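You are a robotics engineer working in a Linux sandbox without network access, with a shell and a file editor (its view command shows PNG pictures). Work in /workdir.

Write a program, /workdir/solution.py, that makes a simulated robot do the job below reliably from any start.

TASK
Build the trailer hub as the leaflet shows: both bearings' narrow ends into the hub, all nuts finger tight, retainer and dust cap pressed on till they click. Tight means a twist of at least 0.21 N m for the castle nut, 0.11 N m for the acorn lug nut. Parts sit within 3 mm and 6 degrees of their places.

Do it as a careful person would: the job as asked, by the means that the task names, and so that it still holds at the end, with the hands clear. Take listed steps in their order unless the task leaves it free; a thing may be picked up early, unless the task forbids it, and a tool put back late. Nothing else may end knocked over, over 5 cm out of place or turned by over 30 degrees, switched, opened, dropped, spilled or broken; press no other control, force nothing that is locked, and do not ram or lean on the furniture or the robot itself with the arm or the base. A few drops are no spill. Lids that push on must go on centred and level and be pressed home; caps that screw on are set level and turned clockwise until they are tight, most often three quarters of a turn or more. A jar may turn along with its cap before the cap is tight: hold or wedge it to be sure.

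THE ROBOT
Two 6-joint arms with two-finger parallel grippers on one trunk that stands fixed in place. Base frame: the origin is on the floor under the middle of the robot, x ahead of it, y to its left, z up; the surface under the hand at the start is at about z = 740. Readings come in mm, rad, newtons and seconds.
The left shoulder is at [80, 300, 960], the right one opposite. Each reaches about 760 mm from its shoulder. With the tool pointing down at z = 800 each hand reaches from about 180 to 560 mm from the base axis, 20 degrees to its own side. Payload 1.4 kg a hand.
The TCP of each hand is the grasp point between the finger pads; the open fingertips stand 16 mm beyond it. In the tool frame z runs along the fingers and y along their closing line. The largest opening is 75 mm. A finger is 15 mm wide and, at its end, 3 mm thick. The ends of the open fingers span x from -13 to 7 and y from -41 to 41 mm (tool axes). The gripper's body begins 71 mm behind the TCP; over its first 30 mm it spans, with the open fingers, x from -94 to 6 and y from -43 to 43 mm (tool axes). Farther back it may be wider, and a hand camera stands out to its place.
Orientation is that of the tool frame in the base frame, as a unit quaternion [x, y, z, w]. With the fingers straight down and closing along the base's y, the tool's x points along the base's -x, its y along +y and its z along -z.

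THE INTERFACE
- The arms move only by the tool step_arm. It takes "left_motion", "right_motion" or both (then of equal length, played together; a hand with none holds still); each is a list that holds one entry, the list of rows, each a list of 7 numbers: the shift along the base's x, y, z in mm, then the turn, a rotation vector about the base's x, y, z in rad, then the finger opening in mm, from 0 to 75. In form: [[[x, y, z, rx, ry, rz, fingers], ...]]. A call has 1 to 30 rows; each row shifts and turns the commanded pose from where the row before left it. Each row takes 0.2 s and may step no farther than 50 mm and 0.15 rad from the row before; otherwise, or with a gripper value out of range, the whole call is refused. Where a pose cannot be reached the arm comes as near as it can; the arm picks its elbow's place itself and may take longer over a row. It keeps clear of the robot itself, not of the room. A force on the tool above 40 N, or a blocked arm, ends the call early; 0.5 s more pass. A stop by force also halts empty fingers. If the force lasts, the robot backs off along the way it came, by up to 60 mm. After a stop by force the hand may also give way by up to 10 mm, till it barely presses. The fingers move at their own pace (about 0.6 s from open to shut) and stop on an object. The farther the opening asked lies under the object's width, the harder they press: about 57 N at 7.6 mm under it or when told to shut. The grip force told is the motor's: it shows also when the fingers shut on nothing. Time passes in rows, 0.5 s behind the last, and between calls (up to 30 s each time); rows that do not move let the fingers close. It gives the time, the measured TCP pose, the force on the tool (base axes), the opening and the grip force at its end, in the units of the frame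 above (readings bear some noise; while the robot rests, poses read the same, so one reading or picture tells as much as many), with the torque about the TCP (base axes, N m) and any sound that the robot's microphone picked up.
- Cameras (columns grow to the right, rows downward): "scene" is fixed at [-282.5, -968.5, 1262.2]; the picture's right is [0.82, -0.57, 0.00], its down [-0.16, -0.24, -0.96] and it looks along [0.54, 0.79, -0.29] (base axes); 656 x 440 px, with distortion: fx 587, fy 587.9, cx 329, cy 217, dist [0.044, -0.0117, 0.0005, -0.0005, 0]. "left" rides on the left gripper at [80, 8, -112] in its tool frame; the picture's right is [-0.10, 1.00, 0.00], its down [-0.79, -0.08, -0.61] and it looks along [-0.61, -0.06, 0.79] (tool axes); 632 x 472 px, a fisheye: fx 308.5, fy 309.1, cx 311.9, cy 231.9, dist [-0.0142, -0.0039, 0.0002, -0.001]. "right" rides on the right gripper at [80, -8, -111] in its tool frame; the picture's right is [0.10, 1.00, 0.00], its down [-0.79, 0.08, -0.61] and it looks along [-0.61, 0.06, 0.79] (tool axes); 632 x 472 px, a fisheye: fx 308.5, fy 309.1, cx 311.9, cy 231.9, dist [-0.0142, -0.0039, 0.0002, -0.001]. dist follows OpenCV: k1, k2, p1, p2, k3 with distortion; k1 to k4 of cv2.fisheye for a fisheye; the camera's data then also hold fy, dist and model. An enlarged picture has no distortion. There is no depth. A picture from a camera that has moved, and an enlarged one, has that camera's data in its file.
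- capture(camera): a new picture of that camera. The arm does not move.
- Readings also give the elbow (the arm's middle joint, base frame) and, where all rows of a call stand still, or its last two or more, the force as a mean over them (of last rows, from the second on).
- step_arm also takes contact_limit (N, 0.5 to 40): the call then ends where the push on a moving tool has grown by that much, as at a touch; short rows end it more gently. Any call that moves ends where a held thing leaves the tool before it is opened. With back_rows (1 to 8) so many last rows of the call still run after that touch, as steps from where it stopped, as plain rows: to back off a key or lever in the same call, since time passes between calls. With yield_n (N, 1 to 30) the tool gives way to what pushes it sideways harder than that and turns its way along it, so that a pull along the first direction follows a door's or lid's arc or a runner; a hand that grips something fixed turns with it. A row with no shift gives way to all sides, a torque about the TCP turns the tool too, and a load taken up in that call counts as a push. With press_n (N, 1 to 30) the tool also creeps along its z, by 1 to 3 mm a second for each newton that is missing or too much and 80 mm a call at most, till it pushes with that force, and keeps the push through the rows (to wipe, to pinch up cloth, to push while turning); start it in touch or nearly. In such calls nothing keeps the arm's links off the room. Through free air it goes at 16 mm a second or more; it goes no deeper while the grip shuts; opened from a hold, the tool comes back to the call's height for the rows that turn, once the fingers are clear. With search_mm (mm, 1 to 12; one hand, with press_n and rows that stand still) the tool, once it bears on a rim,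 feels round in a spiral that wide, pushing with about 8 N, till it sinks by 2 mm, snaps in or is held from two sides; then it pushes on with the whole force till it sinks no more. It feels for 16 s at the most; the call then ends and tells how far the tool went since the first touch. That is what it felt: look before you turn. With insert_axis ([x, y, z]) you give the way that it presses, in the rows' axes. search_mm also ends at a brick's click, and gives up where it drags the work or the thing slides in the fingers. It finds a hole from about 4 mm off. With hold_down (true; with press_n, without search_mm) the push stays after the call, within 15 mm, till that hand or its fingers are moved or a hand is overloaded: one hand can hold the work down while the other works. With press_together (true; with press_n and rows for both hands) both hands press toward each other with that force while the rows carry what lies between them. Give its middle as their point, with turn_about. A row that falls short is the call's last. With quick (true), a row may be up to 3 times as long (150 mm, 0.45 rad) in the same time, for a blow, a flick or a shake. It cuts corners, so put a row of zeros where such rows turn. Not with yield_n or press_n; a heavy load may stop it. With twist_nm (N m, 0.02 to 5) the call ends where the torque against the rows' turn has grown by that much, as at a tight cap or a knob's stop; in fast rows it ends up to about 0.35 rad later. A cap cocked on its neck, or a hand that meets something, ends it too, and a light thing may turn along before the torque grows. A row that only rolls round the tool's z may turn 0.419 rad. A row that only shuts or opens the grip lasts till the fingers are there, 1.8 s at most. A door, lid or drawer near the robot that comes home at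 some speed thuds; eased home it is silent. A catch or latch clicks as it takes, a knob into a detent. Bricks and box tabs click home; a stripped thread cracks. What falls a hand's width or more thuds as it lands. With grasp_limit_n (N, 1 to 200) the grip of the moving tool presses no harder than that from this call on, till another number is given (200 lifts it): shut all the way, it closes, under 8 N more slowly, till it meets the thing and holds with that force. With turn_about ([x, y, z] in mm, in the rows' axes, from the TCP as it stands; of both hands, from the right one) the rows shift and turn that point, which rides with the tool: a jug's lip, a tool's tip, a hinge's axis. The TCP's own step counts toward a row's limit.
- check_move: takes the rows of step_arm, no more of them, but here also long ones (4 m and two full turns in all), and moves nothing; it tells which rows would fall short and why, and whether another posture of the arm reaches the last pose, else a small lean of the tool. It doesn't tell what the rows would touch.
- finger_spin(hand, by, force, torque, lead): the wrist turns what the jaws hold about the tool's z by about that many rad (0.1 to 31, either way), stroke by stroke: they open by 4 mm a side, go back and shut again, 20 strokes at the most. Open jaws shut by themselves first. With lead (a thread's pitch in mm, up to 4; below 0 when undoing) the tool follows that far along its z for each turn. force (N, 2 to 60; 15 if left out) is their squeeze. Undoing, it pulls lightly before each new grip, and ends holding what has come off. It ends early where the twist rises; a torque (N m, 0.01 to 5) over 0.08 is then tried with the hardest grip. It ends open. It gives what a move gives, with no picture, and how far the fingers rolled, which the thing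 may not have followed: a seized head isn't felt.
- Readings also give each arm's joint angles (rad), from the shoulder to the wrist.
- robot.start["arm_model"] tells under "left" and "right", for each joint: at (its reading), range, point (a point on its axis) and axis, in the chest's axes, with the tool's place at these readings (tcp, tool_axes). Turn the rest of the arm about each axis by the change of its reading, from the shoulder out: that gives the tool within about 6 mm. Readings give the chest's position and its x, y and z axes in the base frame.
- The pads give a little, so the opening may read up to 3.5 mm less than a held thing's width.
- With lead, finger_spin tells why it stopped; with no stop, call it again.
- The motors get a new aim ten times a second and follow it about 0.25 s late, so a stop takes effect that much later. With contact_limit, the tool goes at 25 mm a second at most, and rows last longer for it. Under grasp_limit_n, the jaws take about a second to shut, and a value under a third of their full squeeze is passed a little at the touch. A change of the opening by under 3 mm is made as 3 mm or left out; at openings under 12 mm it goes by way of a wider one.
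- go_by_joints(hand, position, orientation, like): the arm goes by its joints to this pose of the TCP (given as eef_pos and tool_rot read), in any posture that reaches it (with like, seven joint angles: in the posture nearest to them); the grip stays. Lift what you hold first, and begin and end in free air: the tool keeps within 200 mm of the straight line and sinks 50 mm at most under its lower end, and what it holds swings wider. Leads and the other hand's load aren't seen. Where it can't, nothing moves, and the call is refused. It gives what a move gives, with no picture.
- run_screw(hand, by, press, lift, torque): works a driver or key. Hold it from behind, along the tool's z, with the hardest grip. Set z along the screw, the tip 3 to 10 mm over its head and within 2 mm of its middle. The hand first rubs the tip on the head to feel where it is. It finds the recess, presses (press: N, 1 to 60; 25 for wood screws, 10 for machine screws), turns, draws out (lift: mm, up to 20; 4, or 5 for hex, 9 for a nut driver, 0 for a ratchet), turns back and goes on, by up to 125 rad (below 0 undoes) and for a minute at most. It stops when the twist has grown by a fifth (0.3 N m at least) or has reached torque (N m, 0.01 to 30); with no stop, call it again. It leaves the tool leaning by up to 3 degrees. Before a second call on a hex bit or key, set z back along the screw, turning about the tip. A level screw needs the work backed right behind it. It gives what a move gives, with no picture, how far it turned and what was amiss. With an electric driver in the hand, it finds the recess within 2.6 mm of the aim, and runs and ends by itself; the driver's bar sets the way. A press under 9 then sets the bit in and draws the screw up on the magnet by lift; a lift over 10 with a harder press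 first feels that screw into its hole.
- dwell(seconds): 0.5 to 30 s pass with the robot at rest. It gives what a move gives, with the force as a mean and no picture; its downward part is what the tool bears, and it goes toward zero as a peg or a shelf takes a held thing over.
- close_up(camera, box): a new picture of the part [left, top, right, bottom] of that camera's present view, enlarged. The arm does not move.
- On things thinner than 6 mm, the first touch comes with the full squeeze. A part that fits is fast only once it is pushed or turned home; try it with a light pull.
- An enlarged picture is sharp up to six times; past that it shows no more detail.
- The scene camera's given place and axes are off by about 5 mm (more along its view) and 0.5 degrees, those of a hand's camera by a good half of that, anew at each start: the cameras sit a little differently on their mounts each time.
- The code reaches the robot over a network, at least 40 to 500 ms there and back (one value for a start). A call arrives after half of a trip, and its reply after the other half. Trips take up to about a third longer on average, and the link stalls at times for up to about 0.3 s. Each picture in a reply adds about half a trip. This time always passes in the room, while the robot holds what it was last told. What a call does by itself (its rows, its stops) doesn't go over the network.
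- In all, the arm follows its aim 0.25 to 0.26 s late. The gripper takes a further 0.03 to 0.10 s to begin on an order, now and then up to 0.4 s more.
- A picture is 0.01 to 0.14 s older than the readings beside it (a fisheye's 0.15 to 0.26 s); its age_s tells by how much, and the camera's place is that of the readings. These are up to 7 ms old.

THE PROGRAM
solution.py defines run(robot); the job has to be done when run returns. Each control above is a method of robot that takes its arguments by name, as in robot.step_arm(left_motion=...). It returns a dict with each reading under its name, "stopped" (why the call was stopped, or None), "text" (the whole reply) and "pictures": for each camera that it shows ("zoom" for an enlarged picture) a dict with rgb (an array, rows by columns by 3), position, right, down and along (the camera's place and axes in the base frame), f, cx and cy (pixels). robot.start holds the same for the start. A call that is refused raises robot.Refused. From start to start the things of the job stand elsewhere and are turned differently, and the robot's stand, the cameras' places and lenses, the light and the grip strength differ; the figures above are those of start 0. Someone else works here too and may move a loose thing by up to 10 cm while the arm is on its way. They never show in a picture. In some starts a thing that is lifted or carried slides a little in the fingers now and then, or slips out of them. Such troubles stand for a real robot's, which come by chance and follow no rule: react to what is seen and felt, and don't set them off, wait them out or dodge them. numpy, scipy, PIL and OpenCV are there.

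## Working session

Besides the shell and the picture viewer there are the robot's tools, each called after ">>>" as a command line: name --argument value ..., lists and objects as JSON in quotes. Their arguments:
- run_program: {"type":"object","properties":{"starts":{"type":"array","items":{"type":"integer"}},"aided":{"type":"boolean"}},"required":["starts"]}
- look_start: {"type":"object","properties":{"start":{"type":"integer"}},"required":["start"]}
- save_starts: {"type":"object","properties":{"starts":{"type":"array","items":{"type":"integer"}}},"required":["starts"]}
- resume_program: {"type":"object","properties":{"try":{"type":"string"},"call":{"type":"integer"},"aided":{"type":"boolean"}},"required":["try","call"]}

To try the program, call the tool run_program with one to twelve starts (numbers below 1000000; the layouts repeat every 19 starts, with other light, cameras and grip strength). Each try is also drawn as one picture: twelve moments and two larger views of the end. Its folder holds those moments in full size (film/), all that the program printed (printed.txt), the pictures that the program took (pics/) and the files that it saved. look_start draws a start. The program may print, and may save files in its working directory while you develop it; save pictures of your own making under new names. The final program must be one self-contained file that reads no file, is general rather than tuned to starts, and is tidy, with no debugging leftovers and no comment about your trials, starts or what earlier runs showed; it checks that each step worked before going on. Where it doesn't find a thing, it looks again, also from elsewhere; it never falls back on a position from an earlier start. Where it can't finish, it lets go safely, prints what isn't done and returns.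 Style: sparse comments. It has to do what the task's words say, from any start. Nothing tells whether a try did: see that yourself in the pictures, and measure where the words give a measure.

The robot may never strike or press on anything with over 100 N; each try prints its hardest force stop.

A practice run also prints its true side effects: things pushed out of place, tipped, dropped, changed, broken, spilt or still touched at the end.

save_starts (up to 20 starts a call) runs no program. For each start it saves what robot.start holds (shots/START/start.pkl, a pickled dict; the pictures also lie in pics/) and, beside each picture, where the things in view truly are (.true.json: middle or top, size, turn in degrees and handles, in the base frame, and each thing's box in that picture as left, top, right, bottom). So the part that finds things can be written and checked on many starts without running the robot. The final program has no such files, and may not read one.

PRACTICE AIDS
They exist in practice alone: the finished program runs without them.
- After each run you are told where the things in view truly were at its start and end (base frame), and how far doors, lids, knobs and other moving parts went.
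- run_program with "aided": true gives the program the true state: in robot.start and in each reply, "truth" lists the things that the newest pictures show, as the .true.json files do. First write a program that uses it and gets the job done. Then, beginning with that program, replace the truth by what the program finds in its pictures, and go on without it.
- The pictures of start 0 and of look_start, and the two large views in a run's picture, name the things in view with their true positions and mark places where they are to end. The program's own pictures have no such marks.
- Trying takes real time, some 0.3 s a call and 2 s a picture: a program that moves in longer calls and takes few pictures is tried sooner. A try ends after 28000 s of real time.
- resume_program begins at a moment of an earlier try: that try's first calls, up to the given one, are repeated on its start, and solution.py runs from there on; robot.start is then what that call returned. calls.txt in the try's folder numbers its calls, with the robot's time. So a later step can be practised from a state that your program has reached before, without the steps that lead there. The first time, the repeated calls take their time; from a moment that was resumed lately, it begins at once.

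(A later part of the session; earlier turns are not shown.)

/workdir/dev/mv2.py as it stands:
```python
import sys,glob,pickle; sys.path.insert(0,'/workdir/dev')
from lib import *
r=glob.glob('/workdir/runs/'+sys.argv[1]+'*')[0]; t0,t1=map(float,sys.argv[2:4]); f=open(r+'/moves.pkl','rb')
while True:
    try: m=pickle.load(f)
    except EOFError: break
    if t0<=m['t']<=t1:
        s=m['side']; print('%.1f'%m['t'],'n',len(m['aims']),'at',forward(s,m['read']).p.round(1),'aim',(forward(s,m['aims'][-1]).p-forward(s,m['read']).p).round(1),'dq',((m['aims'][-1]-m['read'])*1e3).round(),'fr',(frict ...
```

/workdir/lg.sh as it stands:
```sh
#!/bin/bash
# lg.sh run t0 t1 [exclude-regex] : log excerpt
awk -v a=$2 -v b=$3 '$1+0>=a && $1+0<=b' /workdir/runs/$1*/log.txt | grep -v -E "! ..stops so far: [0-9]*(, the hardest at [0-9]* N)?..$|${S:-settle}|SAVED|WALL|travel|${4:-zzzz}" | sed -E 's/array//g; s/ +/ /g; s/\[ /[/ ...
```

```bash
cd /workdir; for r in runs/051_*; do echo ${r: -2} $(grep -E "heard|STEP [678]" $r/log.txt | sed -E "s/^ *([0-9]+)\.. +! \['heard: ([^']*)'.*/\1:\2/; s/^.*STEP ([0-9]).*/S\1/"); done; ./lg.sh 051_start88 1362 1380 | cut -c1-160; python3 dev/mv2.py 051_start88 1370 1380 | cut -c1-170; grep wrench runs/051_start88/log.txt
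```

```text
76 S6 983:snap S7 1027:pop 1028:snap S8
77 S6 1105:snap S7 1165:snap S8
80 S6 1002:snap S7 1083:snap S8
82 S6 726:snap S7 787:snap S8
83
85 S6 1510:snap S7 1609:snap S8
87 S6 838:snap S7 897:snap S8
88 S6 782:snap S7 844:snap S8 1378:pop 1436:snap
89 S6 842:snap S7 987:snap S8
90 S6 832:snap S7 903:snap S8
92 S6 860:snap S7 917:snap S8 1603:pop 1653:snap
93 S6 984:snap S7 1034:snap S8
1364.8 see lug nut (([-0.9, -0.3, 0.6]), 0.4) 0.7
1364.8 regrip [-0.0 -0.2 -0.6] -1.3 look short 24.6
1368.6 stroke 135.3 134.6 False w 18.4 drift [1.3 1.1 -1.6] 0.0 count 1605.9
1368.6 truth lug nut [472.0, 151.0, 866.0] y140 t0; lug nut [552.0, 225.0, 868.0] y-148 t0; lug nut [493.0, 257.0, 866.0] y10 t0;
1372.2 regrip [0.1 0.9 0.7] -0.1 short 38.0
1375.3 stroke 105.1 104.3 False w 18.4 drift [2.5 2.4 -0.9] 0.0 count 1711.0
1375.3 truth lug nut [472.0, 151.0, 866.0] y140 t0; lug nut [552.0, 225.0, 868.0] y108 t0; lug nut [493.0, 257.0, 866.0] y10 t0;
1378.9 ! ['heard: pop']
1378.9 regrip [-1.2 0.3 -0.1] 0.0 short 22.2
1372.2 n 14 at [549.4 220.9 883.9] aim [-0.8 -2.  -1.1] dq [ 10.  18. -28.  28.  19.  14.] fr [ 5. 26. 17. 12. 11.  9.] F [-4.5  1.2 -1.3]
1375.3 n 12 at [550.8 227.3 882.4] aim [-5.1 -0.7 -7.1] dq [ -4.  24. -17.  33. -20. -20.] fr [ 5. 26. 16. 11. 12.  9.] F [-3.5  1.3  1.1]
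1378.9 n 14 at [550.4 222.4 884.4] aim [-1.4 -3.1 -1.6] dq [ 14.  25. -38.  39.  26.  20.] fr [ 5. 26. 16. 12. 12.  9.] F [-4.1  1.4 -0.5]
 617.7   wrench 10 43.60 70.00 190.00
 896.0   wrench 20 29.10 80.00 190.00
1083.2   wrench 20 29.10 60.00 190.00
1266.7   wrench 20 34.10 70.00 160.00
1526.7   wrench 25 34.10 70.00 190.00
```

```bash
cd /workdir; wc -l src/*.py; cat dev/x18.py; cat build.py; cat src/9_run.py
```

```text
    79 src/1_geometry.py
   172 src/2_shapes.py
   156 src/3_pictures.py
   297 src/4_arm.py
   119 src/5_room.py
    96 src/6_job.py
   434 src/6b_survey.py
   407 src/7_skills.py
   389 src/8_fit.py
   291 src/9_run.py
  2440 total
from aid import *
import devtools, traceback, time, os
class Abort(Exception): pass
def wall():
    open('tick','w').close(); return os.stat('tick').st_mtime
class Timed(Counter):
    def __getattr__(s,k):
        f=Counter.__getattr__(s,k)
        def g(**kw):
            if wall()-T0[0]>WALL*60: raise Abort('wall')
            return f(**kw)
        return g
class Dev(Job):
    troubles=0
    def checkpoint(self,name):
        if name=='trouble':
            self.troubles+=1; name='trouble%d'%self.troubles
        try: save(self,name)
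        except Exception as e: log('nosave',repr(e))
        log('WALL',int(wall()-T0[0]))
        if self.troubles>=LIMIT or len(self.mounted)>=UPTO: raise Abort(name)
LIMIT,UPTO,WALL,T0=9,99,150,[0]
def run(robot):
    T0[0]=wall(); job=Dev(Timed(robot))
    try:
        try: job.build(); print('DONE troubles',job.troubles,'cpu',int(time.process_time()))
        except MISHAPS as t: print('Stopped',t,len(job.mounted)); log(traceback.format_exc())
        job.leave()
    except Exception as e:
        log(traceback.format_exc()); print('END',repr(e),len(job.mounted),'troubles',job.troubles,'min',int((wall()-T0[0])/60))
import sys,glob,re
src=''.join(open(f).read() for f in sorted(glob.glob('/workdir/src/*.py')))
open('/workdir/dev/lib.py','w').write(src)
if len(sys.argv)>1 and sys.argv[1]=='final':
    out=''.join(l for l in src.splitlines(True) if not l.rstrip().endswith('#dev'))
    open('/workdir/solution.py','w').write(out.rstrip()+'\n')
elif len(sys.argv)>1:
    import shutil,time,os
    d='/workdir/dev/snap/%d'%time.time(); os.makedirs(d,exist_ok=True); open(d+'/lib.py','w').write(src)
    open('/workdir/solution.py','w').write("import sys; sys.path[:0]=['%s','/workdir/dev']\nfrom lib import *\nfrom devtools import *\n"%d+open(sys.argv[1]).read())
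# ---------------------------------------------------------------- the job

MISHAPS = (Trouble, ArithmeticError, LookupError, ValueError, cv2.error)


class Job(Assembly):
    def __init__(self, robot):
        super().__init__(robot)
        self.steps = leaflet()

    def candidates(self, kind):
        """The loose things of a kind; for want of one bearing, the other is taken as lying upside down."""
        if kind in self.lacking() and (kind is not lug or all(t.kind is not lug for t in self.things)):
            self.survey()
        bearings = [t for t in self.things if t.kind in (inner, outer)]
        if kind in (inner, outer) and bearings and all(t.kind is not kind for t in bearings):
            bearings[-1].kind, bearings[-1].pose = kind, bearings[-1].pose @ Pose(kind.height * Z, about(0, np.pi))
        things = [t for t in self.things if t.kind is kind]
        if not things:
            raise Trouble("cannot find the " + kind.name)
        return things

    def shift(self, things, worth):
        """Move the first of some things that can be got at, or else one that hems them in, or else push one."""
        def apart(other):
            return min(np.linalg.norm(other.centre - thing.centre) for thing in things) - other.kind.span

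        neighbours = [t for t in sorted(self.things, key=apart) if t not in things and apart(t) < 90]
        for thing, bold in [(t, False) for t in things + neighbours] + [(t, True) for t in things]:
            with contextlib.suppress(Blocked):
                return self.restage(thing, worth if thing in things else self.handiness, bold)
        for thing in things:
            with contextlib.suppress(Blocked):
                return self.nudge(thing)
        raise Blocked(things[0])

    def clear_round_spindle(self):
        """Take away what would be hard to reach once the hub is on."""
        def apart(thing):
            return np.linalg.norm((thing.centre - self.stand.centre)[:2])

        for last in (False, False, False, True):
            self.mounted += [Thing(hub, self.stand.pose @ Pose(57.5 * Z)), Thing(cap, self.stand.pose @ Pose(128.5 * Z))]
            near = [t for t in self.things if t.kind is not hub and apart(t) < 220
                    and (apart(t) < 100 or all(len(self.grasps(hand, t, from_above)) < 6 for hand in self.hands))]
            del self.mounted[-2:]
            for thing in (thing for thing in near if thing in self.things):
                try:
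                    self.shift([thing], self.handiness)
                except Blocked:
                    if last and apart(thing) < 100 and self.setbacks < 6:
                        raise

    def fetch(self, step):
        """Get a step's part into the left hand, held so that it can go on."""
        direct, anyhow = self.mountable(step, 50 if step.kind is lug else 37), self.mountable(step, 50)

        def worth(thing):
            options = direct(thing)
            return cheapest(options).cost if options else 9 + self.handiness(thing)

        for moves in range(6):
            things = sorted(self.candidates(step.kind), key=lambda t: worth(t) + self.random.uniform(0, 3 * self.setbacks))
            for choices in (direct, anyhow)[:1 + (moves > 1 or self.setbacks > 0)]:
                if choices(things[0]):
                    return self.take(self.left, things[0], choices)
            self.shift(things, worth)
        raise Trouble("cannot get the " + step.kind.name + " ready")

    def spot(self, step, least):
        """The pose on its axis in which a step's part shows from here, if it does."""
        hand, kind = self.left, step.kind
        picture = hand.look((self.base(step) @ (110 * Z), 100 if kind is not lug else 130))
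        if kind is hub:
            target, others = self.stand.pose, self.screens(hand) + [(STAND[4:5], self.stand.pose)]
        else:
            try:
                target = self.sight(hand, step, picture)
            except Trouble:
                return None
            shift = target @ self.base(step).inv
            others = self.screens(hand) + [(STAND[4:5], shift @ self.stand.pose)] * (kind not in (cap, lug)) + [
                (t.kind.shape, shift @ t.pose) for t in self.mounted if t.kind is (cap if kind is lug else hub)]
        heights = np.arange(step.seat, (step.mouth or 100) + 6, 7)
        guesses = [pose for h in heights for pose in kind.spins(target @ Pose(h * Z))]
        pose, score = locate(picture, kind, guesses, 9, (4, 0.06), others, tries=5)
        if score < 0.55 and kind is not hub:
            guesses = [kind.posed(target @ ((h + kind.middle + 4) * Z), axis, spin) for h in heights[-3:]
                       for axis in axes_at((16, 32), 8) for spin in (0, np.pi / 6)[:1 + bool(kind.sides)]]
            cocked = locate(picture, kind, guesses, 9, (4, 0.1), others, tries=6)
            pose, score = cocked if cocked[1] > max(score + 0.1, 0.5) else (pose, score)
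        if score > least:
            seen, ray = target.inv @ pose, unit(pose.p - picture.pose.p) @ target.R
            height = seen.p[2] if kind is hub else self.height_seen(pose, kind, target, picture, 0.1)
            log('  inspect', kind.name, 'height', height, 'seat', step.seat, seen.p, 'tilt', angle(seen.axis, Z) / DEGREE, score)  #dev
            if angle(seen.axis, Z) > 8 * DEGREE:
                return self.base(step) @ seen
            if height > step.seat - 2.5 or kind is hub:
                return self.base(step) @ seen.shifted(ray * (height - seen.p[2]) / ray[2])

    def sits(self, step, pose, highest):
        """Whether a part lies level on its axis, below a height."""
        seen = self.base(step).inv @ pose
        return seen.p[2] < highest and angle(seen.axis, Z) < 8 * DEGREE and np.linalg.norm(seen.p[:2]) < (9 if step.kind is hub else 4)

    def inspect(self, step, highest, least=0.4):
        """The pose of a step's part, or None; what looks amiss from here is looked at from elsewhere too."""
        hand, poses = self.left, []
        for variant in range(4):
            steep = angle(hand.eye.p - self.base(step) @ (step.seat * Z), Z) < 22 * DEGREE
            far = np.linalg.norm(hand.pose.p - self.base(step) @ (step.over * Z)) > 70
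            if variant or steep or far or not self.shows(hand, hand.pose, step):
                self.face(hand, step, variant)
            pose = self.spot(step, least)
            if pose and (self.sits(step, pose, highest) or any(np.linalg.norm(pose.p - other.p) < 4 for other in poses)):
                return pose
            poses += filter(None, [pose])
        return poses[-1] if poses else None

    def shows(self, hand, tool, step):
        """Whether the camera has a step's place, and most of the hub, in view."""
        view, point = Picture(hand.lens, tool @ hand.mount), self.base(step) @ ((step.seat + 20) * Z)
        return not (step.kind is lug and self.behind_cap(point, view.pose.p)) and (not self.hub or share_in_view(view, self.hub) > 0.85)

    def face(self, hand, step, variant):
        """Bring the camera to where it has a step's place in clear view."""
        point = (self.base(step).p + self.stand.pose.p) / 2 + (step.seat + 10) * Z
        ahead = bearing_of(point - shoulder(hand.side)) + (0, -0.6, 0.6, 0)[variant]
        views = itertools.product(range(190, 320, 25), range(20, 56, 5), np.arange(-8, 9) * 0.25)
        for far, slant, aside in sorted(views, key=lambda v: v[0] / 8 + abs(v[1] - (40, 40, 40, 28)[variant]) + 20 * abs(v[2])):
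            pose = self.viewpoint(hand, point, far, slant * DEGREE, ahead + aside)
            if self.usable(hand, pose) and self.shows(hand, pose, step):
                hand.opening = 75.0
                return self.travel(hand, pose)
        raise Trouble("no view of the " + step.kind.name)

    def judge(self, step, aim, highest):
        """Tell whether a part has come down to a height; if it is askew, or above another, it counts as loose again."""
        pose = self.inspect(step, aim)
        thing, self.started = self.started, None
        if pose is None:
            raise Missing(thing)
        thing.pose = pose
        if not self.sits(step, pose, highest):
            self.things.append(thing)
            raise Trouble("the " + step.kind.name + " sits askew")
        self.started = thing
        return self.sits(step, pose, aim)

    def fit(self, step):
        """Take a step on from wherever it stands, and check it."""
        hand, kind, clicks = self.left, step.kind, step.kind in (retainer, cap)
        if not self.started:
            if kind is hub and not hand.held:
                self.clear_round_spindle()
                self.calibrate(hand)
            if not hand.held:
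                self.fetch(step)
            hand.clicked &= not clicks
            self.bring_on(step)
            if step.twist:
                self.start_thread(step)
            self.started = hand.held
            self.things.remove(self.started)
            # The fingers that hold the outer bearing have little room in the hub's mouth.
            self.let_go(hand, 30, 2 if kind is outer else 9)
        thing, highest = self.started, step.low + 4 if step.twist or clicks else step.seat + 3.5
        self.judge(step, highest, highest)
        if step.twist:
            self.screw(step, thing)
        if clicks and not hand.clicked:
            self.press_home(step)
        if (step.twist or clicks) and not self.judge(step, step.seat + 2.5, highest):
            hand.clicked &= not clicks
            raise Trouble("the " + kind.name + " is not home")
        if clicks and not hand.clicked and self.setbacks < 2:
            raise Trouble("the " + kind.name + " has not clicked")
        thing.pose = Pose(self.base(step) @ (step.seat * Z), about(2, bearing_of(thing.pose.R[:, 0])))
        self.mounted.append(thing)
        step.thing, self.started, self.hub = thing, None, thing if kind is hub else self.hub
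        hand.clicked |= clicks

    def recover(self, step, trouble):
        """Get clear, and find out anew where things are."""
        lost = [(trouble.thing, trouble.thing.centre)] if isinstance(trouble, Missing) else []

        def check(hand):
            hand.call("dwell", seconds=0.5)
            if hand.held and not self.grasped(hand, hand.held.kind):
                lost.append((hand.held, hand.pose.p))
                hand.held = None

        for hand in self.hands:
            if hand.held or hand.pose.p[2] < TABLE + 175:
                check(hand)
                if not hand.held and hand.opening < hand.width:
                    hand.grip(hand.width + 10)
                with contextlib.suppress(Trouble):
                    self.withdraw(hand, 30)
                check(hand)
        for hand in self.hands:
            if hand.held:
                keep = hand is self.left and hand.held.kind is step.kind and self.setbacks % 2 and "badly" not in str(trouble)
                try:
                    self.feel(hand, hand.look((hand.part @ (hand.held.kind.middle * Z), hand.held.kind.span + 25)))
                except Trouble:
                    keep = False
                if not keep:
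                    self.set_down(hand)
        for thing, point in lost:
            self.things = [t for t in self.things if t is not thing]
            self.started = None if thing is self.started else self.started
            due, near = thing.kind is step.kind, np.linalg.norm((point - self.base(step).p)[:2]) < 45
            if due and near and self.setbacks % 3 and self.inspect(step, 200, 0.52):
                self.started = thing
                continue
            self.survey(first=[point])
            if due and thing.kind in self.lacking() and self.inspect(step, 200, 0.45):
                self.started = thing

    def set_down(self, hand):
        hand.held.pose = hand.part
        self.put(hand, self.rests(hand.held, self.handiness))

    def persist(self, step):
        trouble = None
        for self.setbacks in range(12):
            try:
                if trouble:
                    self.recover(step, trouble)
                return self.fit(step)
            except MISHAPS as again:
                trouble = again
                import traceback; log('TROUBLE', step.kind.name, self.setbacks, repr(trouble), [f.name for f in traceback.extract_tb(again.__traceback__)][1:]); self.checkpoint('trouble')  #dev
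        raise trouble

    def build(self):
        for hand in self.hands:
            hand.anchor()
            hand.line(hand.pose.shifted([0, 0, 950 - hand.pose.p[2]]))
        for last in (False, False, True):
            try:
                self.get_bearings()
                break
            except MISHAPS:
                import traceback; log('TROUBLE bearings', traceback.format_exc())  #dev
                if last:
                    raise
        self.survey()
        self.checkpoint('surveyed')  #dev
        self.assemble()

    def undone(self):
        return [step for step in self.steps if not step.thing]

    def assemble(self):
        capping = next(step for step in self.steps if step.kind is cap)
        for _ in range(2 * len(self.steps)):
            if not self.undone():
                return
            log('STEP', len(self.mounted), self.undone()[0].kind.name)  #dev
            self.persist(self.undone()[0])
            if capping.thing and not self.left.clicked:
                self.started, capping.thing = capping.thing, None
                self.mounted.remove(self.started)
            self.checkpoint('step%d' % (len(self.mounted) - 1))  #dev

    def checkpoint(self, name):  #dev
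        pass  #dev

    def leave(self):
        """Set down what is held and draw both hands back."""
        for hand in self.hands:
            with contextlib.suppress(*MISHAPS):
                if hand.held:
                    self.withdraw(hand)
                    self.set_down(hand)
        for hand in self.hands:
            with contextlib.suppress(*MISHAPS):
                self.make_way(hand)


def run(robot):
    job = Job(robot)
    try:
        job.build()
    except MISHAPS as mishap:
        print("Stopped:", mishap)
    job.leave()
    if job.undone():
        print("Not fitted:", ", ".join(step.kind.name for step in job.undone()))
```

```bash
cd /workdir; cat src/8_fit.py
```

```text
# ---------------------------------------------------------------- putting the parts on

class Step:
    """How a part goes on, in heights of its lower face: where it meets a rim, is let go and ends."""

    def __init__(self, kind, mouth, low, seat, lean=12, over=164.0, twist=0.0, pitch=0.0, turns=0.0, stud=None):
        self.kind, self.mouth, self.low, self.seat = kind, mouth, low, seat
        self.lean, self.over, self.twist, self.pitch, self.stud = lean, over, twist, pitch, stud
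        self.thing, self.free, self.turned = None, 2 * np.pi * turns, 0.0


def leaflet():
    return [Step(seal, 67.8, 58.5, 57.4, lean=-15), Step(inner, 130.9, 80, 67.8), Step(hub, None, 59, 57.5, over=167),
            Step(outer, 130.9, 125.8, 117.7), Step(washer, 149.3, 139, 132.2),
            Step(castle, 149.3, 141, 135, twist=0.38, pitch=1.5, turns=3.3),
            Step(retainer, 151.3, 142, 138.3, over=168), Step(cap, 132.5, 129.7, 128.5, over=168),
            *(Step(lug, 128, 119, 109.6, over=150, twist=0.25, pitch=1.27, turns=5.6, stud=stud) for stud in (1, 3, 0, 2, 4))]


GAP = 3.0
SIXTH = np.pi / 3
HEADINGS = np.arange(36) * 10 * DEGREE
Wrench = collections.namedtuple("Wrench", "hold gape first span")


def runs(free):
    """For each of a ring of places, how many free ones follow it downward and upward."""
    twice = np.r_[free, free].astype(int)
    count = lambda row: int(np.cumprod(row[1:len(free)]).sum())
    return [(count(twice[i + len(free)::-1]), count(twice[i:])) for i in range(len(free))]


def eased(arc):
    """The angles of a brisk turn that starts and ends softly."""
    rows = np.arange(int(abs(arc) / 0.28) + 3)
    pace = np.minimum(rows, rows[::-1]).clip(None, 2) + 1
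    return arc * np.cumsum(pace) / pace.sum()


class Assembly(Handling):
    def base(self, step, hub_pose=None):
        """The pose, at the table's level, of the axis that a step's part goes on."""
        if step.kind is not lug and hub_pose is None:
            return self.stand.pose
        offset = STUDS[step.stud] * [1, 1, 0] if step.kind is lug else np.zeros(3)
        return (hub_pose or self.hub.pose) @ Pose(offset - 57.5 * Z)

    def sight(self, hand, step, picture):
        """The step's axis as a picture shows it."""
        others = self.screens(hand) + [(t.kind.shape, t.pose) for t in self.mounted if t is not self.hub]
        if not self.hub:
            ray = unit(self.stand.centre - picture.pose.p)
            pose, score = locate(picture, stand, [self.stand.pose.shifted(ray * d) for d in (0, -6, 6)], 8, (8, 0.04), others)
            log('  stand', pose and pose @ (130 * Z) - self.stand.pose @ (130 * Z))  #dev
            if score < 0.3:
                raise Trouble("cannot make out the stand")
            self.sightings.append((hand, hand.read, self.stand, hand.pose.inv @ pose))
            return pose
        others = [(STAND[4:5], self.stand.pose)] + others[:2 if hand.held else 1] + [
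            (t.kind.shape, t.pose) for t in self.mounted if t.kind in (castle, retainer, cap, lug)]
        ray = unit(self.hub.centre - picture.pose.p)
        pose, score = locate(picture, hub, [self.hub.pose.shifted(ray * d) for d in (0, -5, 5)], 8, (6, 0.04), others)
        if score < 0.65:
            spun = locate(picture, hub, hub.spins(self.hub.pose), 12, (6, 0.04), others, tries=4)
            pose, score = spun if spun[1] > score + 0.02 else (pose, score)
        if score < 0.4:
            raise Trouble("cannot make out the hub")
        pose = hub.nearest(pose, self.hub.pose)
        spun = about(2, bearing_of(pose.R[:, 0]) - bearing_of(self.hub.pose.R[:, 0]))
        log('  hub', pose @ (90 * Z) - self.hub.pose @ (90 * Z), 'tilt', angle(pose.axis, Z) / DEGREE, 'spun', rotvec(spun)[2] / DEGREE, score)  #dev
        for thing in self.mounted:
            if thing.kind in (hub, lug):
                thing.pose = thing.pose.turned(spun, self.stand.pose.p)
        return self.base(step, pose)

    def view_of_work(self, hand, step):
        spots = [(self.hub.pose @ (55 * Z), 85) if self.hub else (self.stand.pose @ ((step.mouth or 70) * 0.6 * Z), 100)]
        if hand.held:
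            spots.append((hand.part @ (step.kind.middle * Z), step.kind.span + 10))
        return hand.look(*spots)

    def headings(self, hand, step, hold, heights, opening, margin=0.8):
        """The postures, at some heights, that hold a part on its axis at each heading, and which of them are free."""
        base, hold = Pose(self.base(step).p), self.squared(hold)
        tools = [[base @ Pose(h * Z, about(2, heading)) @ hold.inv for h in heights] for heading in HEADINGS]
        postures = np.array([[hand.inverse(tool) for tool in column] for column in tools])
        free = ease(postures).min(1) > 0.04
        if free.any():
            rooms = self.room(hand, postures[free].reshape(-1, 6), opening, laden=False)
            free[free] = rooms.reshape(-1, len(heights)).min(1) > margin
        return postures, free

    def behind_cap(self, point, eye):
        return any(CAP[0].hides(t.pose.inv @ [point], t.pose.inv @ eye)[0] for t in self.mounted if t.kind is cap)

    def approach(self, hand, step, hold, margin=0.8):
        """The best (cost, tool pose) from which to bring a part down, held so."""
        heights = step.over, (step.over + step.low) / 2, step.low
        postures, free = self.headings(hand, step, hold, heights, step.kind.width + 6, margin)
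        options = []
        for q, ok, (down, up) in zip(postures, free, runs(free)):
            eye = hand.forward(q[-1]) @ hand.mount.p
            if ok and not (step.kind is lug and self.behind_cap(self.base(step) @ (129 * Z), eye)):
                tool, cost = hand.forward(q[0]), comfort(q) + 0.3 * max(0, 3 - min(down, up))
                if step.kind is hub:
                    # A stud that points away from the shoulder would be hard to reach.
                    cost += 0.6 * math.cos(5 * (bearing_of((tool @ hold).R[:, 0]) - bearing_of(tool.p - shoulder(hand.side))))
                options.append((cost, tool))
        return min(options, key=lambda option: option[0]) if options else None

    def mountable(self, step, most):
        """A function that lists, for a thing, the left hand's grasps with which it can go on."""
        @functools.lru_cache(None)
        def cost_of(lean):
            if not -50 <= lean <= most or (step.kind is hub and not 0 <= lean <= 25):
                return None
            R = tool_axes(0, lean * DEGREE)
            found = self.approach(self.left, step, Pose(max(step.kind.pinch, 7) * Z - R @ PINCH, R).inv)
            return found and found[0] + abs(lean - step.lean) / 16

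        return lambda thing: [grasp._replace(cost=grasp.cost + cost_of(lean_of(grasp.tool.inv @ thing.pose)))
                              for grasp in self.grasps(self.left, thing, lambda lean: cost_of(lean) is not None)]

    def align(self, hand, step, height, aside=0.0, tolerance=0.9):
        """Bring the held part level and on its axis, as far over a height as the shoulder will then lower it."""
        for attempt in range(5):
            picture = self.view_of_work(hand, step)
            self.feel(hand, picture)
            part, target = hand.part, self.sight(hand, step, picture)
            target = target.shifted(aside * unit(hand.pose.R[:, 0] * [1, 1, 0]))
            place = target @ (height * Z) - GAP * hand.drift(hand.hold.p)[:3]
            miss, tilt = part.p - place, angle(part.axis, target.axis)
            log('  align', miss, tilt / DEGREE); import devtools; devtools.compare(hand, step, target)  #dev
            if np.linalg.norm(miss[:2]) < tolerance + 0.15 * attempt and abs(miss[2]) < 2 and tilt < 1.8 * DEGREE:
                break
            if step.kind is seal and height > step.mouth and hand.width > 45:
                break  # It has sprung round on the spindle, and would fall if drawn off again.
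            goal = Pose(place, swing(part.axis, target.axis) @ part.R) @ hand.hold.inv
            if np.linalg.norm(miss) > 3 or tilt > 2 * DEGREE:
                hand.line(goal, step=10)
            hand.settle(goal, hand.hold.p, rounds=3)
        return target

    @staticmethod
    def height(hand, target):
        return (target.inv @ hand.part.p)[2]

    @staticmethod
    def astray(hand, target):
        return np.linalg.norm((target.inv @ hand.part.p)[:2])

    def wriggle(self, hand, pivot, wobble):
        """Turn the held part to and fro and spiral round a point, bearing on it lightly, so that it finds its way."""
        start = hand.pose.shifted(pivot - hand.part.p)
        phases = np.linspace(0, 1, 17)[1:]
        for extent in (0.4, 0.25, 0.12, 0.0):
            poses = [start.turned(about(2, -extent * math.sin(2 * np.pi * t)), pivot)
                     .shifted(wobble * math.sin(np.pi * t) * np.array([math.cos(12 * t), math.sin(12 * t), 0])) for t in phases]
            postures = np.array([hand.inverse(pose) for pose in poses])
            rooms = self.room(hand, np.vstack([hand.q, postures]), hand.width, laden=False)
            if ease(postures).min() > -0.02 and rooms.min() > min(rooms[0], 3) - wobble - 0.5:
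                break
        hand.follow(postures, rest=1, force=-4 * Z)

    def sink(self, hand, target, height, stride):
        """Lower the held part along its axis toward a height; tells how high it is then."""
        catches = 0
        for _ in range(40):
            before = self.height(hand, target)
            depth = min(stride, before - height + 1.5)
            if before < height + 0.5 or catches > 2 or self.astray(hand, target) > 9:
                break
            if stride < 5:
                hand.dip(depth, hand.hold.p)
            else:
                hand.line(Pose(target @ ((before - depth) * Z), hand.part.R) @ hand.hold.inv, step=6, rest=1)
            log('  sink', target.inv @ hand.part.p, hand.force)  #dev
            if before - self.height(hand, target) < 0.4 * depth:
                catches += 1
                self.wriggle(hand, target @ (self.height(hand, target) * Z), 1.2 * catches)
                log('  wriggled', target.inv @ hand.part.p, hand.force)  #dev
        reached = self.height(hand, target)
        hand.relax()
        return reached

    def enter(self, hand, step):
        """Feed the held part in past its rim; where it will not go, try a little to either side."""
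        depth = min(6.0, step.mouth - step.low)
        for aside in (0, -1.6, 1.6, -3, 3):
            target = self.align(hand, step, step.mouth, aside)
            hand.dip(self.height(hand, target) - step.mouth + 1, hand.hold.p)
            self.sink(hand, target, step.mouth - depth, 3.5)
            picture = self.view_of_work(hand, step)
            self.feel(hand, picture)
            target = self.sight(hand, step, picture)
            height = self.height_seen(hand.part, step.kind, target, picture)
            log('  entered', target.inv @ hand.part.p, 'height', height, 'tilt', angle(hand.part.axis, target.axis) / DEGREE); import devtools; devtools.compare(hand, step, target)  #dev
            astray, tilt = self.astray(hand, target), angle(hand.part.axis, target.axis)
            if height + 0.4 * max(0, astray - 2.5) < step.mouth - 0.6 * depth and astray < 7 and tilt < 8 * DEGREE:
                return target
            hand.line(hand.pose.shifted((step.mouth + GAP + 1 - min(height, step.mouth)) * Z), step=4)
        raise Trouble("the " + step.kind.name + " will not go on")

    @staticmethod
    def height_seen(pose, kind, target, picture, size=0.3):
        """The height of a part on an axis, by its line of sight more than by its apparent size."""
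        centre, ray = target.inv @ (pose @ (kind.middle * Z)), unit(pose.p - picture.pose.p) @ target.R
        slide = -(centre[:2] @ ray[:2]) / (ray[:2] @ ray[:2] + size)
        return centre[2] + slide * ray[2] - kind.middle

    def bring_on(self, step):
        hand = self.left
        plan = self.approach(hand, step, hand.hold) or self.approach(hand, step, hand.hold, -1.5)
        if not plan:
            raise Trouble("held badly")
        self.travel(hand, plan[1])
        if step.kind is hub:
            self.feel(hand, hand.look((hand.part @ (50 * Z), 90)))
            target = self.stand.pose
            goal = Pose(target @ (155 * Z), swing(hand.part.axis, Z) @ hand.part.R) @ hand.hold.inv
            hand.line(goal, step=8)
            hand.settle(goal, hand.hold.p, rounds=3)
        else:
            top = 151.5 if step.kind is cap else 149.3
            if step.kind is not lug and step.mouth < top - 5:
                target = self.align(hand, step, top + 3, tolerance=2.2)
                if self.sink(hand, target, step.mouth + GAP + 3, 16) > step.mouth + GAP + 8:
                    raise Trouble("caught on the spindle")
            target = self.enter(hand, step)
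        if step.low < (step.mouth or 200) - 7:
            height = self.sink(hand, target, step.low, 14 if step.kind in (hub, inner) else 3.5)
            if height > step.low + (3 if step.twist else 4.5) and step.kind in (hub, seal, castle):
                raise Trouble("caught on the spindle")

    def wrench(self, step):
        """The hold on a nut with which the hand can turn it farthest, and the heading to start from."""
        best = None
        for play, lean in itertools.product((15, 10), np.arange(-10, 41, 5)):
            R, gape = tool_axes(0, lean * DEGREE), step.kind.width + play
            hold = Pose((24 if step.kind is lug else 10.5) * Z - R @ PINCH, R).inv
            postures, free = self.headings(self.left, step, hold, (step.seat, step.seat + 7), gape)
            for usable, penalty in ((free & (postures[:, :, 2].min(1) > STEADY_ELBOW), 0), (free, 4)):
                for i, (down, _) in enumerate(runs(usable)):
                    worth = min(down, 19) + play / 2 - abs(lean - 10) / 8 - comfort(postures[i]) - comfort(postures[i - down])
                    worth -= penalty + 8 * (down < 7)
                    if usable[i] and down >= 4 and (not best or worth > best[0]):
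                        best = worth, Wrench(hold, gape, HEADINGS[i], min(down, 19) * 10 * DEGREE)
        if not best:
            raise Trouble("no room to turn the " + step.kind.name)
        log('  wrench', lean_of(best[1].hold), best[1].gape, best[1].first / DEGREE, best[1].span / DEGREE)  #dev
        return best[1]

    @staticmethod
    def twist(hand, step, angles, **options):
        """Turn the fingers clockwise about a nut's axis, down its thread; tells whether they were stopped."""
        start, pivot = hand.pose, hand.part.p
        postures = [hand.inverse(start.turned(about(2, -a), pivot).shifted(-a * step.pitch / 2 / np.pi * Z)) for a in angles]
        step.turned += angles[-1]
        try:
            hand.follow(postures, force=-1.5 * Z, **options)
        except Trouble as trouble:
            if not re.search("torque|left the tool|short", str(trouble)):
                raise
            return True
        return False

    def stroke(self, hand, step, arc):
        """Turn a nut on with a light grip, briskly while it has thread to spare; tells whether it may have come tight."""
        brisk = min(arc, step.free - step.turned)
        # Ending between two flats, the jaws stand wider if the nut has stayed behind.
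        pieces = [min(brisk, (brisk - 0.26) // SIXTH * SIXTH + SIXTH - 0.26)] if brisk > 0.6 else []
        if brisk < arc or not pieces:
            pieces += [0.42] * max(int((arc - sum(pieces)) / 0.42), not pieces)
        hand.opening = step.kind.width - 5.5
        for k, piece in enumerate(pieces):
            pivot, before = hand.part.p, hand.part  #dev
            angles = eased(piece) if piece > 0.45 else [piece / 2, piece]
            stopped = self.twist(hand, step, angles, wait=0 if k else 2, rest=1, quick=True)
            log('  stroke', piece / DEGREE, (-rotvec(hand.part.R @ before.R.T)[2] / DEGREE + 30) % 360 - 30, stopped, 'w', hand.width, 'drift', hand.part.p - pivot, hand.torque(hand.part.p)[2], 'count', step.turned / DEGREE); import devtools; devtools.tell(hand, step.kind.name, above=830)  #dev
            if stopped or abs(hand.width - step.kind.width + 0.7) > 0.9 or hand.torque(hand.part.p)[2] > 0.17:
                return True
        return False

    def tighten(self, hand, step):
        """Turn a nut on, little by little, with the full grip; tells whether it withstands the step's twist."""
        hand.grip(step.kind.width - 9)
        start, pivot, narrowest = hand.pose, hand.part.p, hand.width
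        for arc in (0.12, 0.24, 0.36, 0.48):
            turned = -rotvec(hand.pose.R @ start.R.T)[2]
            self.twist(hand, step, [arc - turned], rest=3)
            torque, narrowest = hand.torque(pivot)[2], min(narrowest, hand.width)
            log('  tighten', arc, -rotvec(hand.pose.R @ start.R.T)[2], 'w', hand.width, 'torque', torque, hand.force); import devtools; devtools.tell(hand, step.kind.name, above=830)  #dev
            if not self.grasped(hand, step.kind) or (turned > 0.05 and torque < 0.13):
                break
            if torque > step.twist or (torque > 0.17 and hand.width > narrowest + 1):
                return True
        return False

    def start_thread(self, step):
        """Give a nut that has just been put on as much of a turn as there is room for."""
        hand = self.left
        hand.hold, step.turned = self.squared(hand.hold), 0.0
        free = self.headings(hand, step, hand.hold, (step.low,), step.kind.width + 8)[1]
        room = runs(free)[round(bearing_of(hand.part.R[:, 0]) / DEGREE / 10) % 36][0]
        if room > 2 and abs(lean_of(hand.hold)) < 30:
            self.twist(hand, step, np.arange(1, min(room - 2, 12) + 1) * 8 * DEGREE, rest=1, twist_nm=0.2)

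    def regrip(self, nut, wrench, near, look):
        """Bring the open fingers round a nut's flats, as far back as they may go; tells by how much they fall short."""
        hand, slack = self.left, max(0.1, SIXTH - wrench.span + 0.2)
        hand.opening = wrench.gape
        if hand.adrift:
            hand.grip(wrench.gape)
            hand.anchor()

        def goal(short):
            return Pose(nut.pose.p, about(2, wrench.first - max(-0.1, short))) @ wrench.hold.inv

        short = (wrench.first - bearing_of(nut.pose.R[:, 0]) + slack) % SIXTH - slack
        if near:
            back = (wrench.first - bearing_of((hand.pose @ wrench.hold).R[:, 0]) + 0.5) % (2 * np.pi) - 0.5 - max(-0.1, short)
            hand.follow([hand.inverse(goal(short).turned(about(2, a - back), nut.pose.p)) for a in eased(back)],
                        wait=2, quick=True)
        else:
            self.travel(hand, max((goal(short).shifted(h * Z) for h in (20, 13, 6)), key=lambda pose: ease(hand.inverse(pose)) > 0))
        for attempt in range(5):
            if look and not self.behind_cap(nut.centre + 8 * Z, hand.eye.p):
                seen = self.see(hand, nut, 8)
                nut.pose = Pose(seen.p, about(2, bearing_of(seen.R[:, 0])))
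                short += wrapped(6 * (wrench.first - bearing_of(seen.R[:, 0]) - short)) / 6
                short += SIXTH * (short < -slack - 0.1) - SIXTH * (short > wrench.span - 0.1)
            miss = (hand.pose @ wrench.hold).inv @ goal(short) @ wrench.hold
            turned, room = abs(bearing_of(miss.R[:, 0])), 2.8 + attempt / 2
            log('  regrip', miss.p, bearing_of(miss.R[:, 0]) / DEGREE, 'look' * bool(look), 'short', short / DEGREE)  #dev
            if (abs(miss.p + 0.3 * Z) < (room, min(room, (wrench.gape - nut.kind.width) / 2 - 1.5), room - 0.5)).all() and turned < 0.15:
                hand.hold = hand.pose.inv @ Pose(nut.pose.p, (hand.pose @ wrench.hold).R)
                return max(-0.1, short)
            look = np.linalg.norm(miss.p) > 8 or turned > 0.3
            if look or turned > 0.12:
                hand.line(goal(short), step=8)
            hand.settle(goal(short), weights=(0.6, 0.6, 0.6), rounds=2)
        raise Trouble("cannot get a grip on the " + nut.kind.name)

    def screw(self, step, nut):
        """Run a nut down, stroke by stroke, till it withstands the step's twist."""
        hand, wrench = self.left, self.wrench(step)
        stiff = False
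        for count in range(60):
            short, before = self.regrip(nut, wrench, count > 0, stiff or count % 3 == 0), step.turned
            if stiff and self.tighten(hand, step):
                hand.grip(wrench.gape)
                return self.withdraw(hand, 30)
            stiff = hand.torque(nut.pose.p)[2] > 0.17 if stiff else self.stroke(hand, step, wrench.span - short)
            sunk = (step.turned - before) * step.pitch / 2 / np.pi
            nut.pose = Pose(nut.pose.p - sunk * Z, about(2, bearing_of(hand.part.R[:, 0])))
            if step.turned > step.free + 8 * np.pi:
                break
        step.turned = step.free
        raise Trouble("the " + nut.kind.name + " does not come tight")

    def press_home(self, step):
        """Press on a part with the fingertips till it clicks."""
        hand, tip = self.left, np.array([2.0, 0, 16])
        top = step.seat + step.kind.height
        options = [self.approach(hand, Step(step.kind, None, top + 3, 0, over=top + 20), Pose(-R @ tip, R).inv)
                   for R in (tool_axes(0, lean * DEGREE) for lean in (0, 10, 20, 30))]
        if not any(options):
            raise Trouble("no room to press the " + step.kind.name)
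        tool = min(((plan[0] + 0.5 * k, plan[1]) for k, plan in enumerate(options) if plan), key=lambda plan: plan[0])[1]
        hand.opening = 25.0 if step.kind is retainer else 13.0
        self.travel(hand, tool)
        spot = self.sight(hand, step, self.view_of_work(hand, step)) @ (top * Z)
        for attempt in range(3):
            goal = Pose(spot - (6 + attempt) * hand.drift(tip)[:3] - tool.R @ tip, tool.R)
            if attempt:
                hand.line(hand.pose.shifted(10 * Z))
            hand.line(goal, step=8)
            hand.settle(goal, tip, rounds=3)
            self.touch_down(hand, tip, 12)
            if np.linalg.norm((hand.pose @ tip - spot)[:2]) < 2.5 + attempt / 2:
                break
        with contextlib.suppress(Trouble):
            for force in itertools.takewhile(lambda _: not hand.clicked, (10, 18, 25, 31, 37, 43, 49)):
                hand.push(force, tip)
                log('  push', force, hand.pose @ tip - spot, hand.force, hand.clicked)  #dev
        hand.relax()
        hand.line(hand.pose.shifted(25 * Z), step=10)
```

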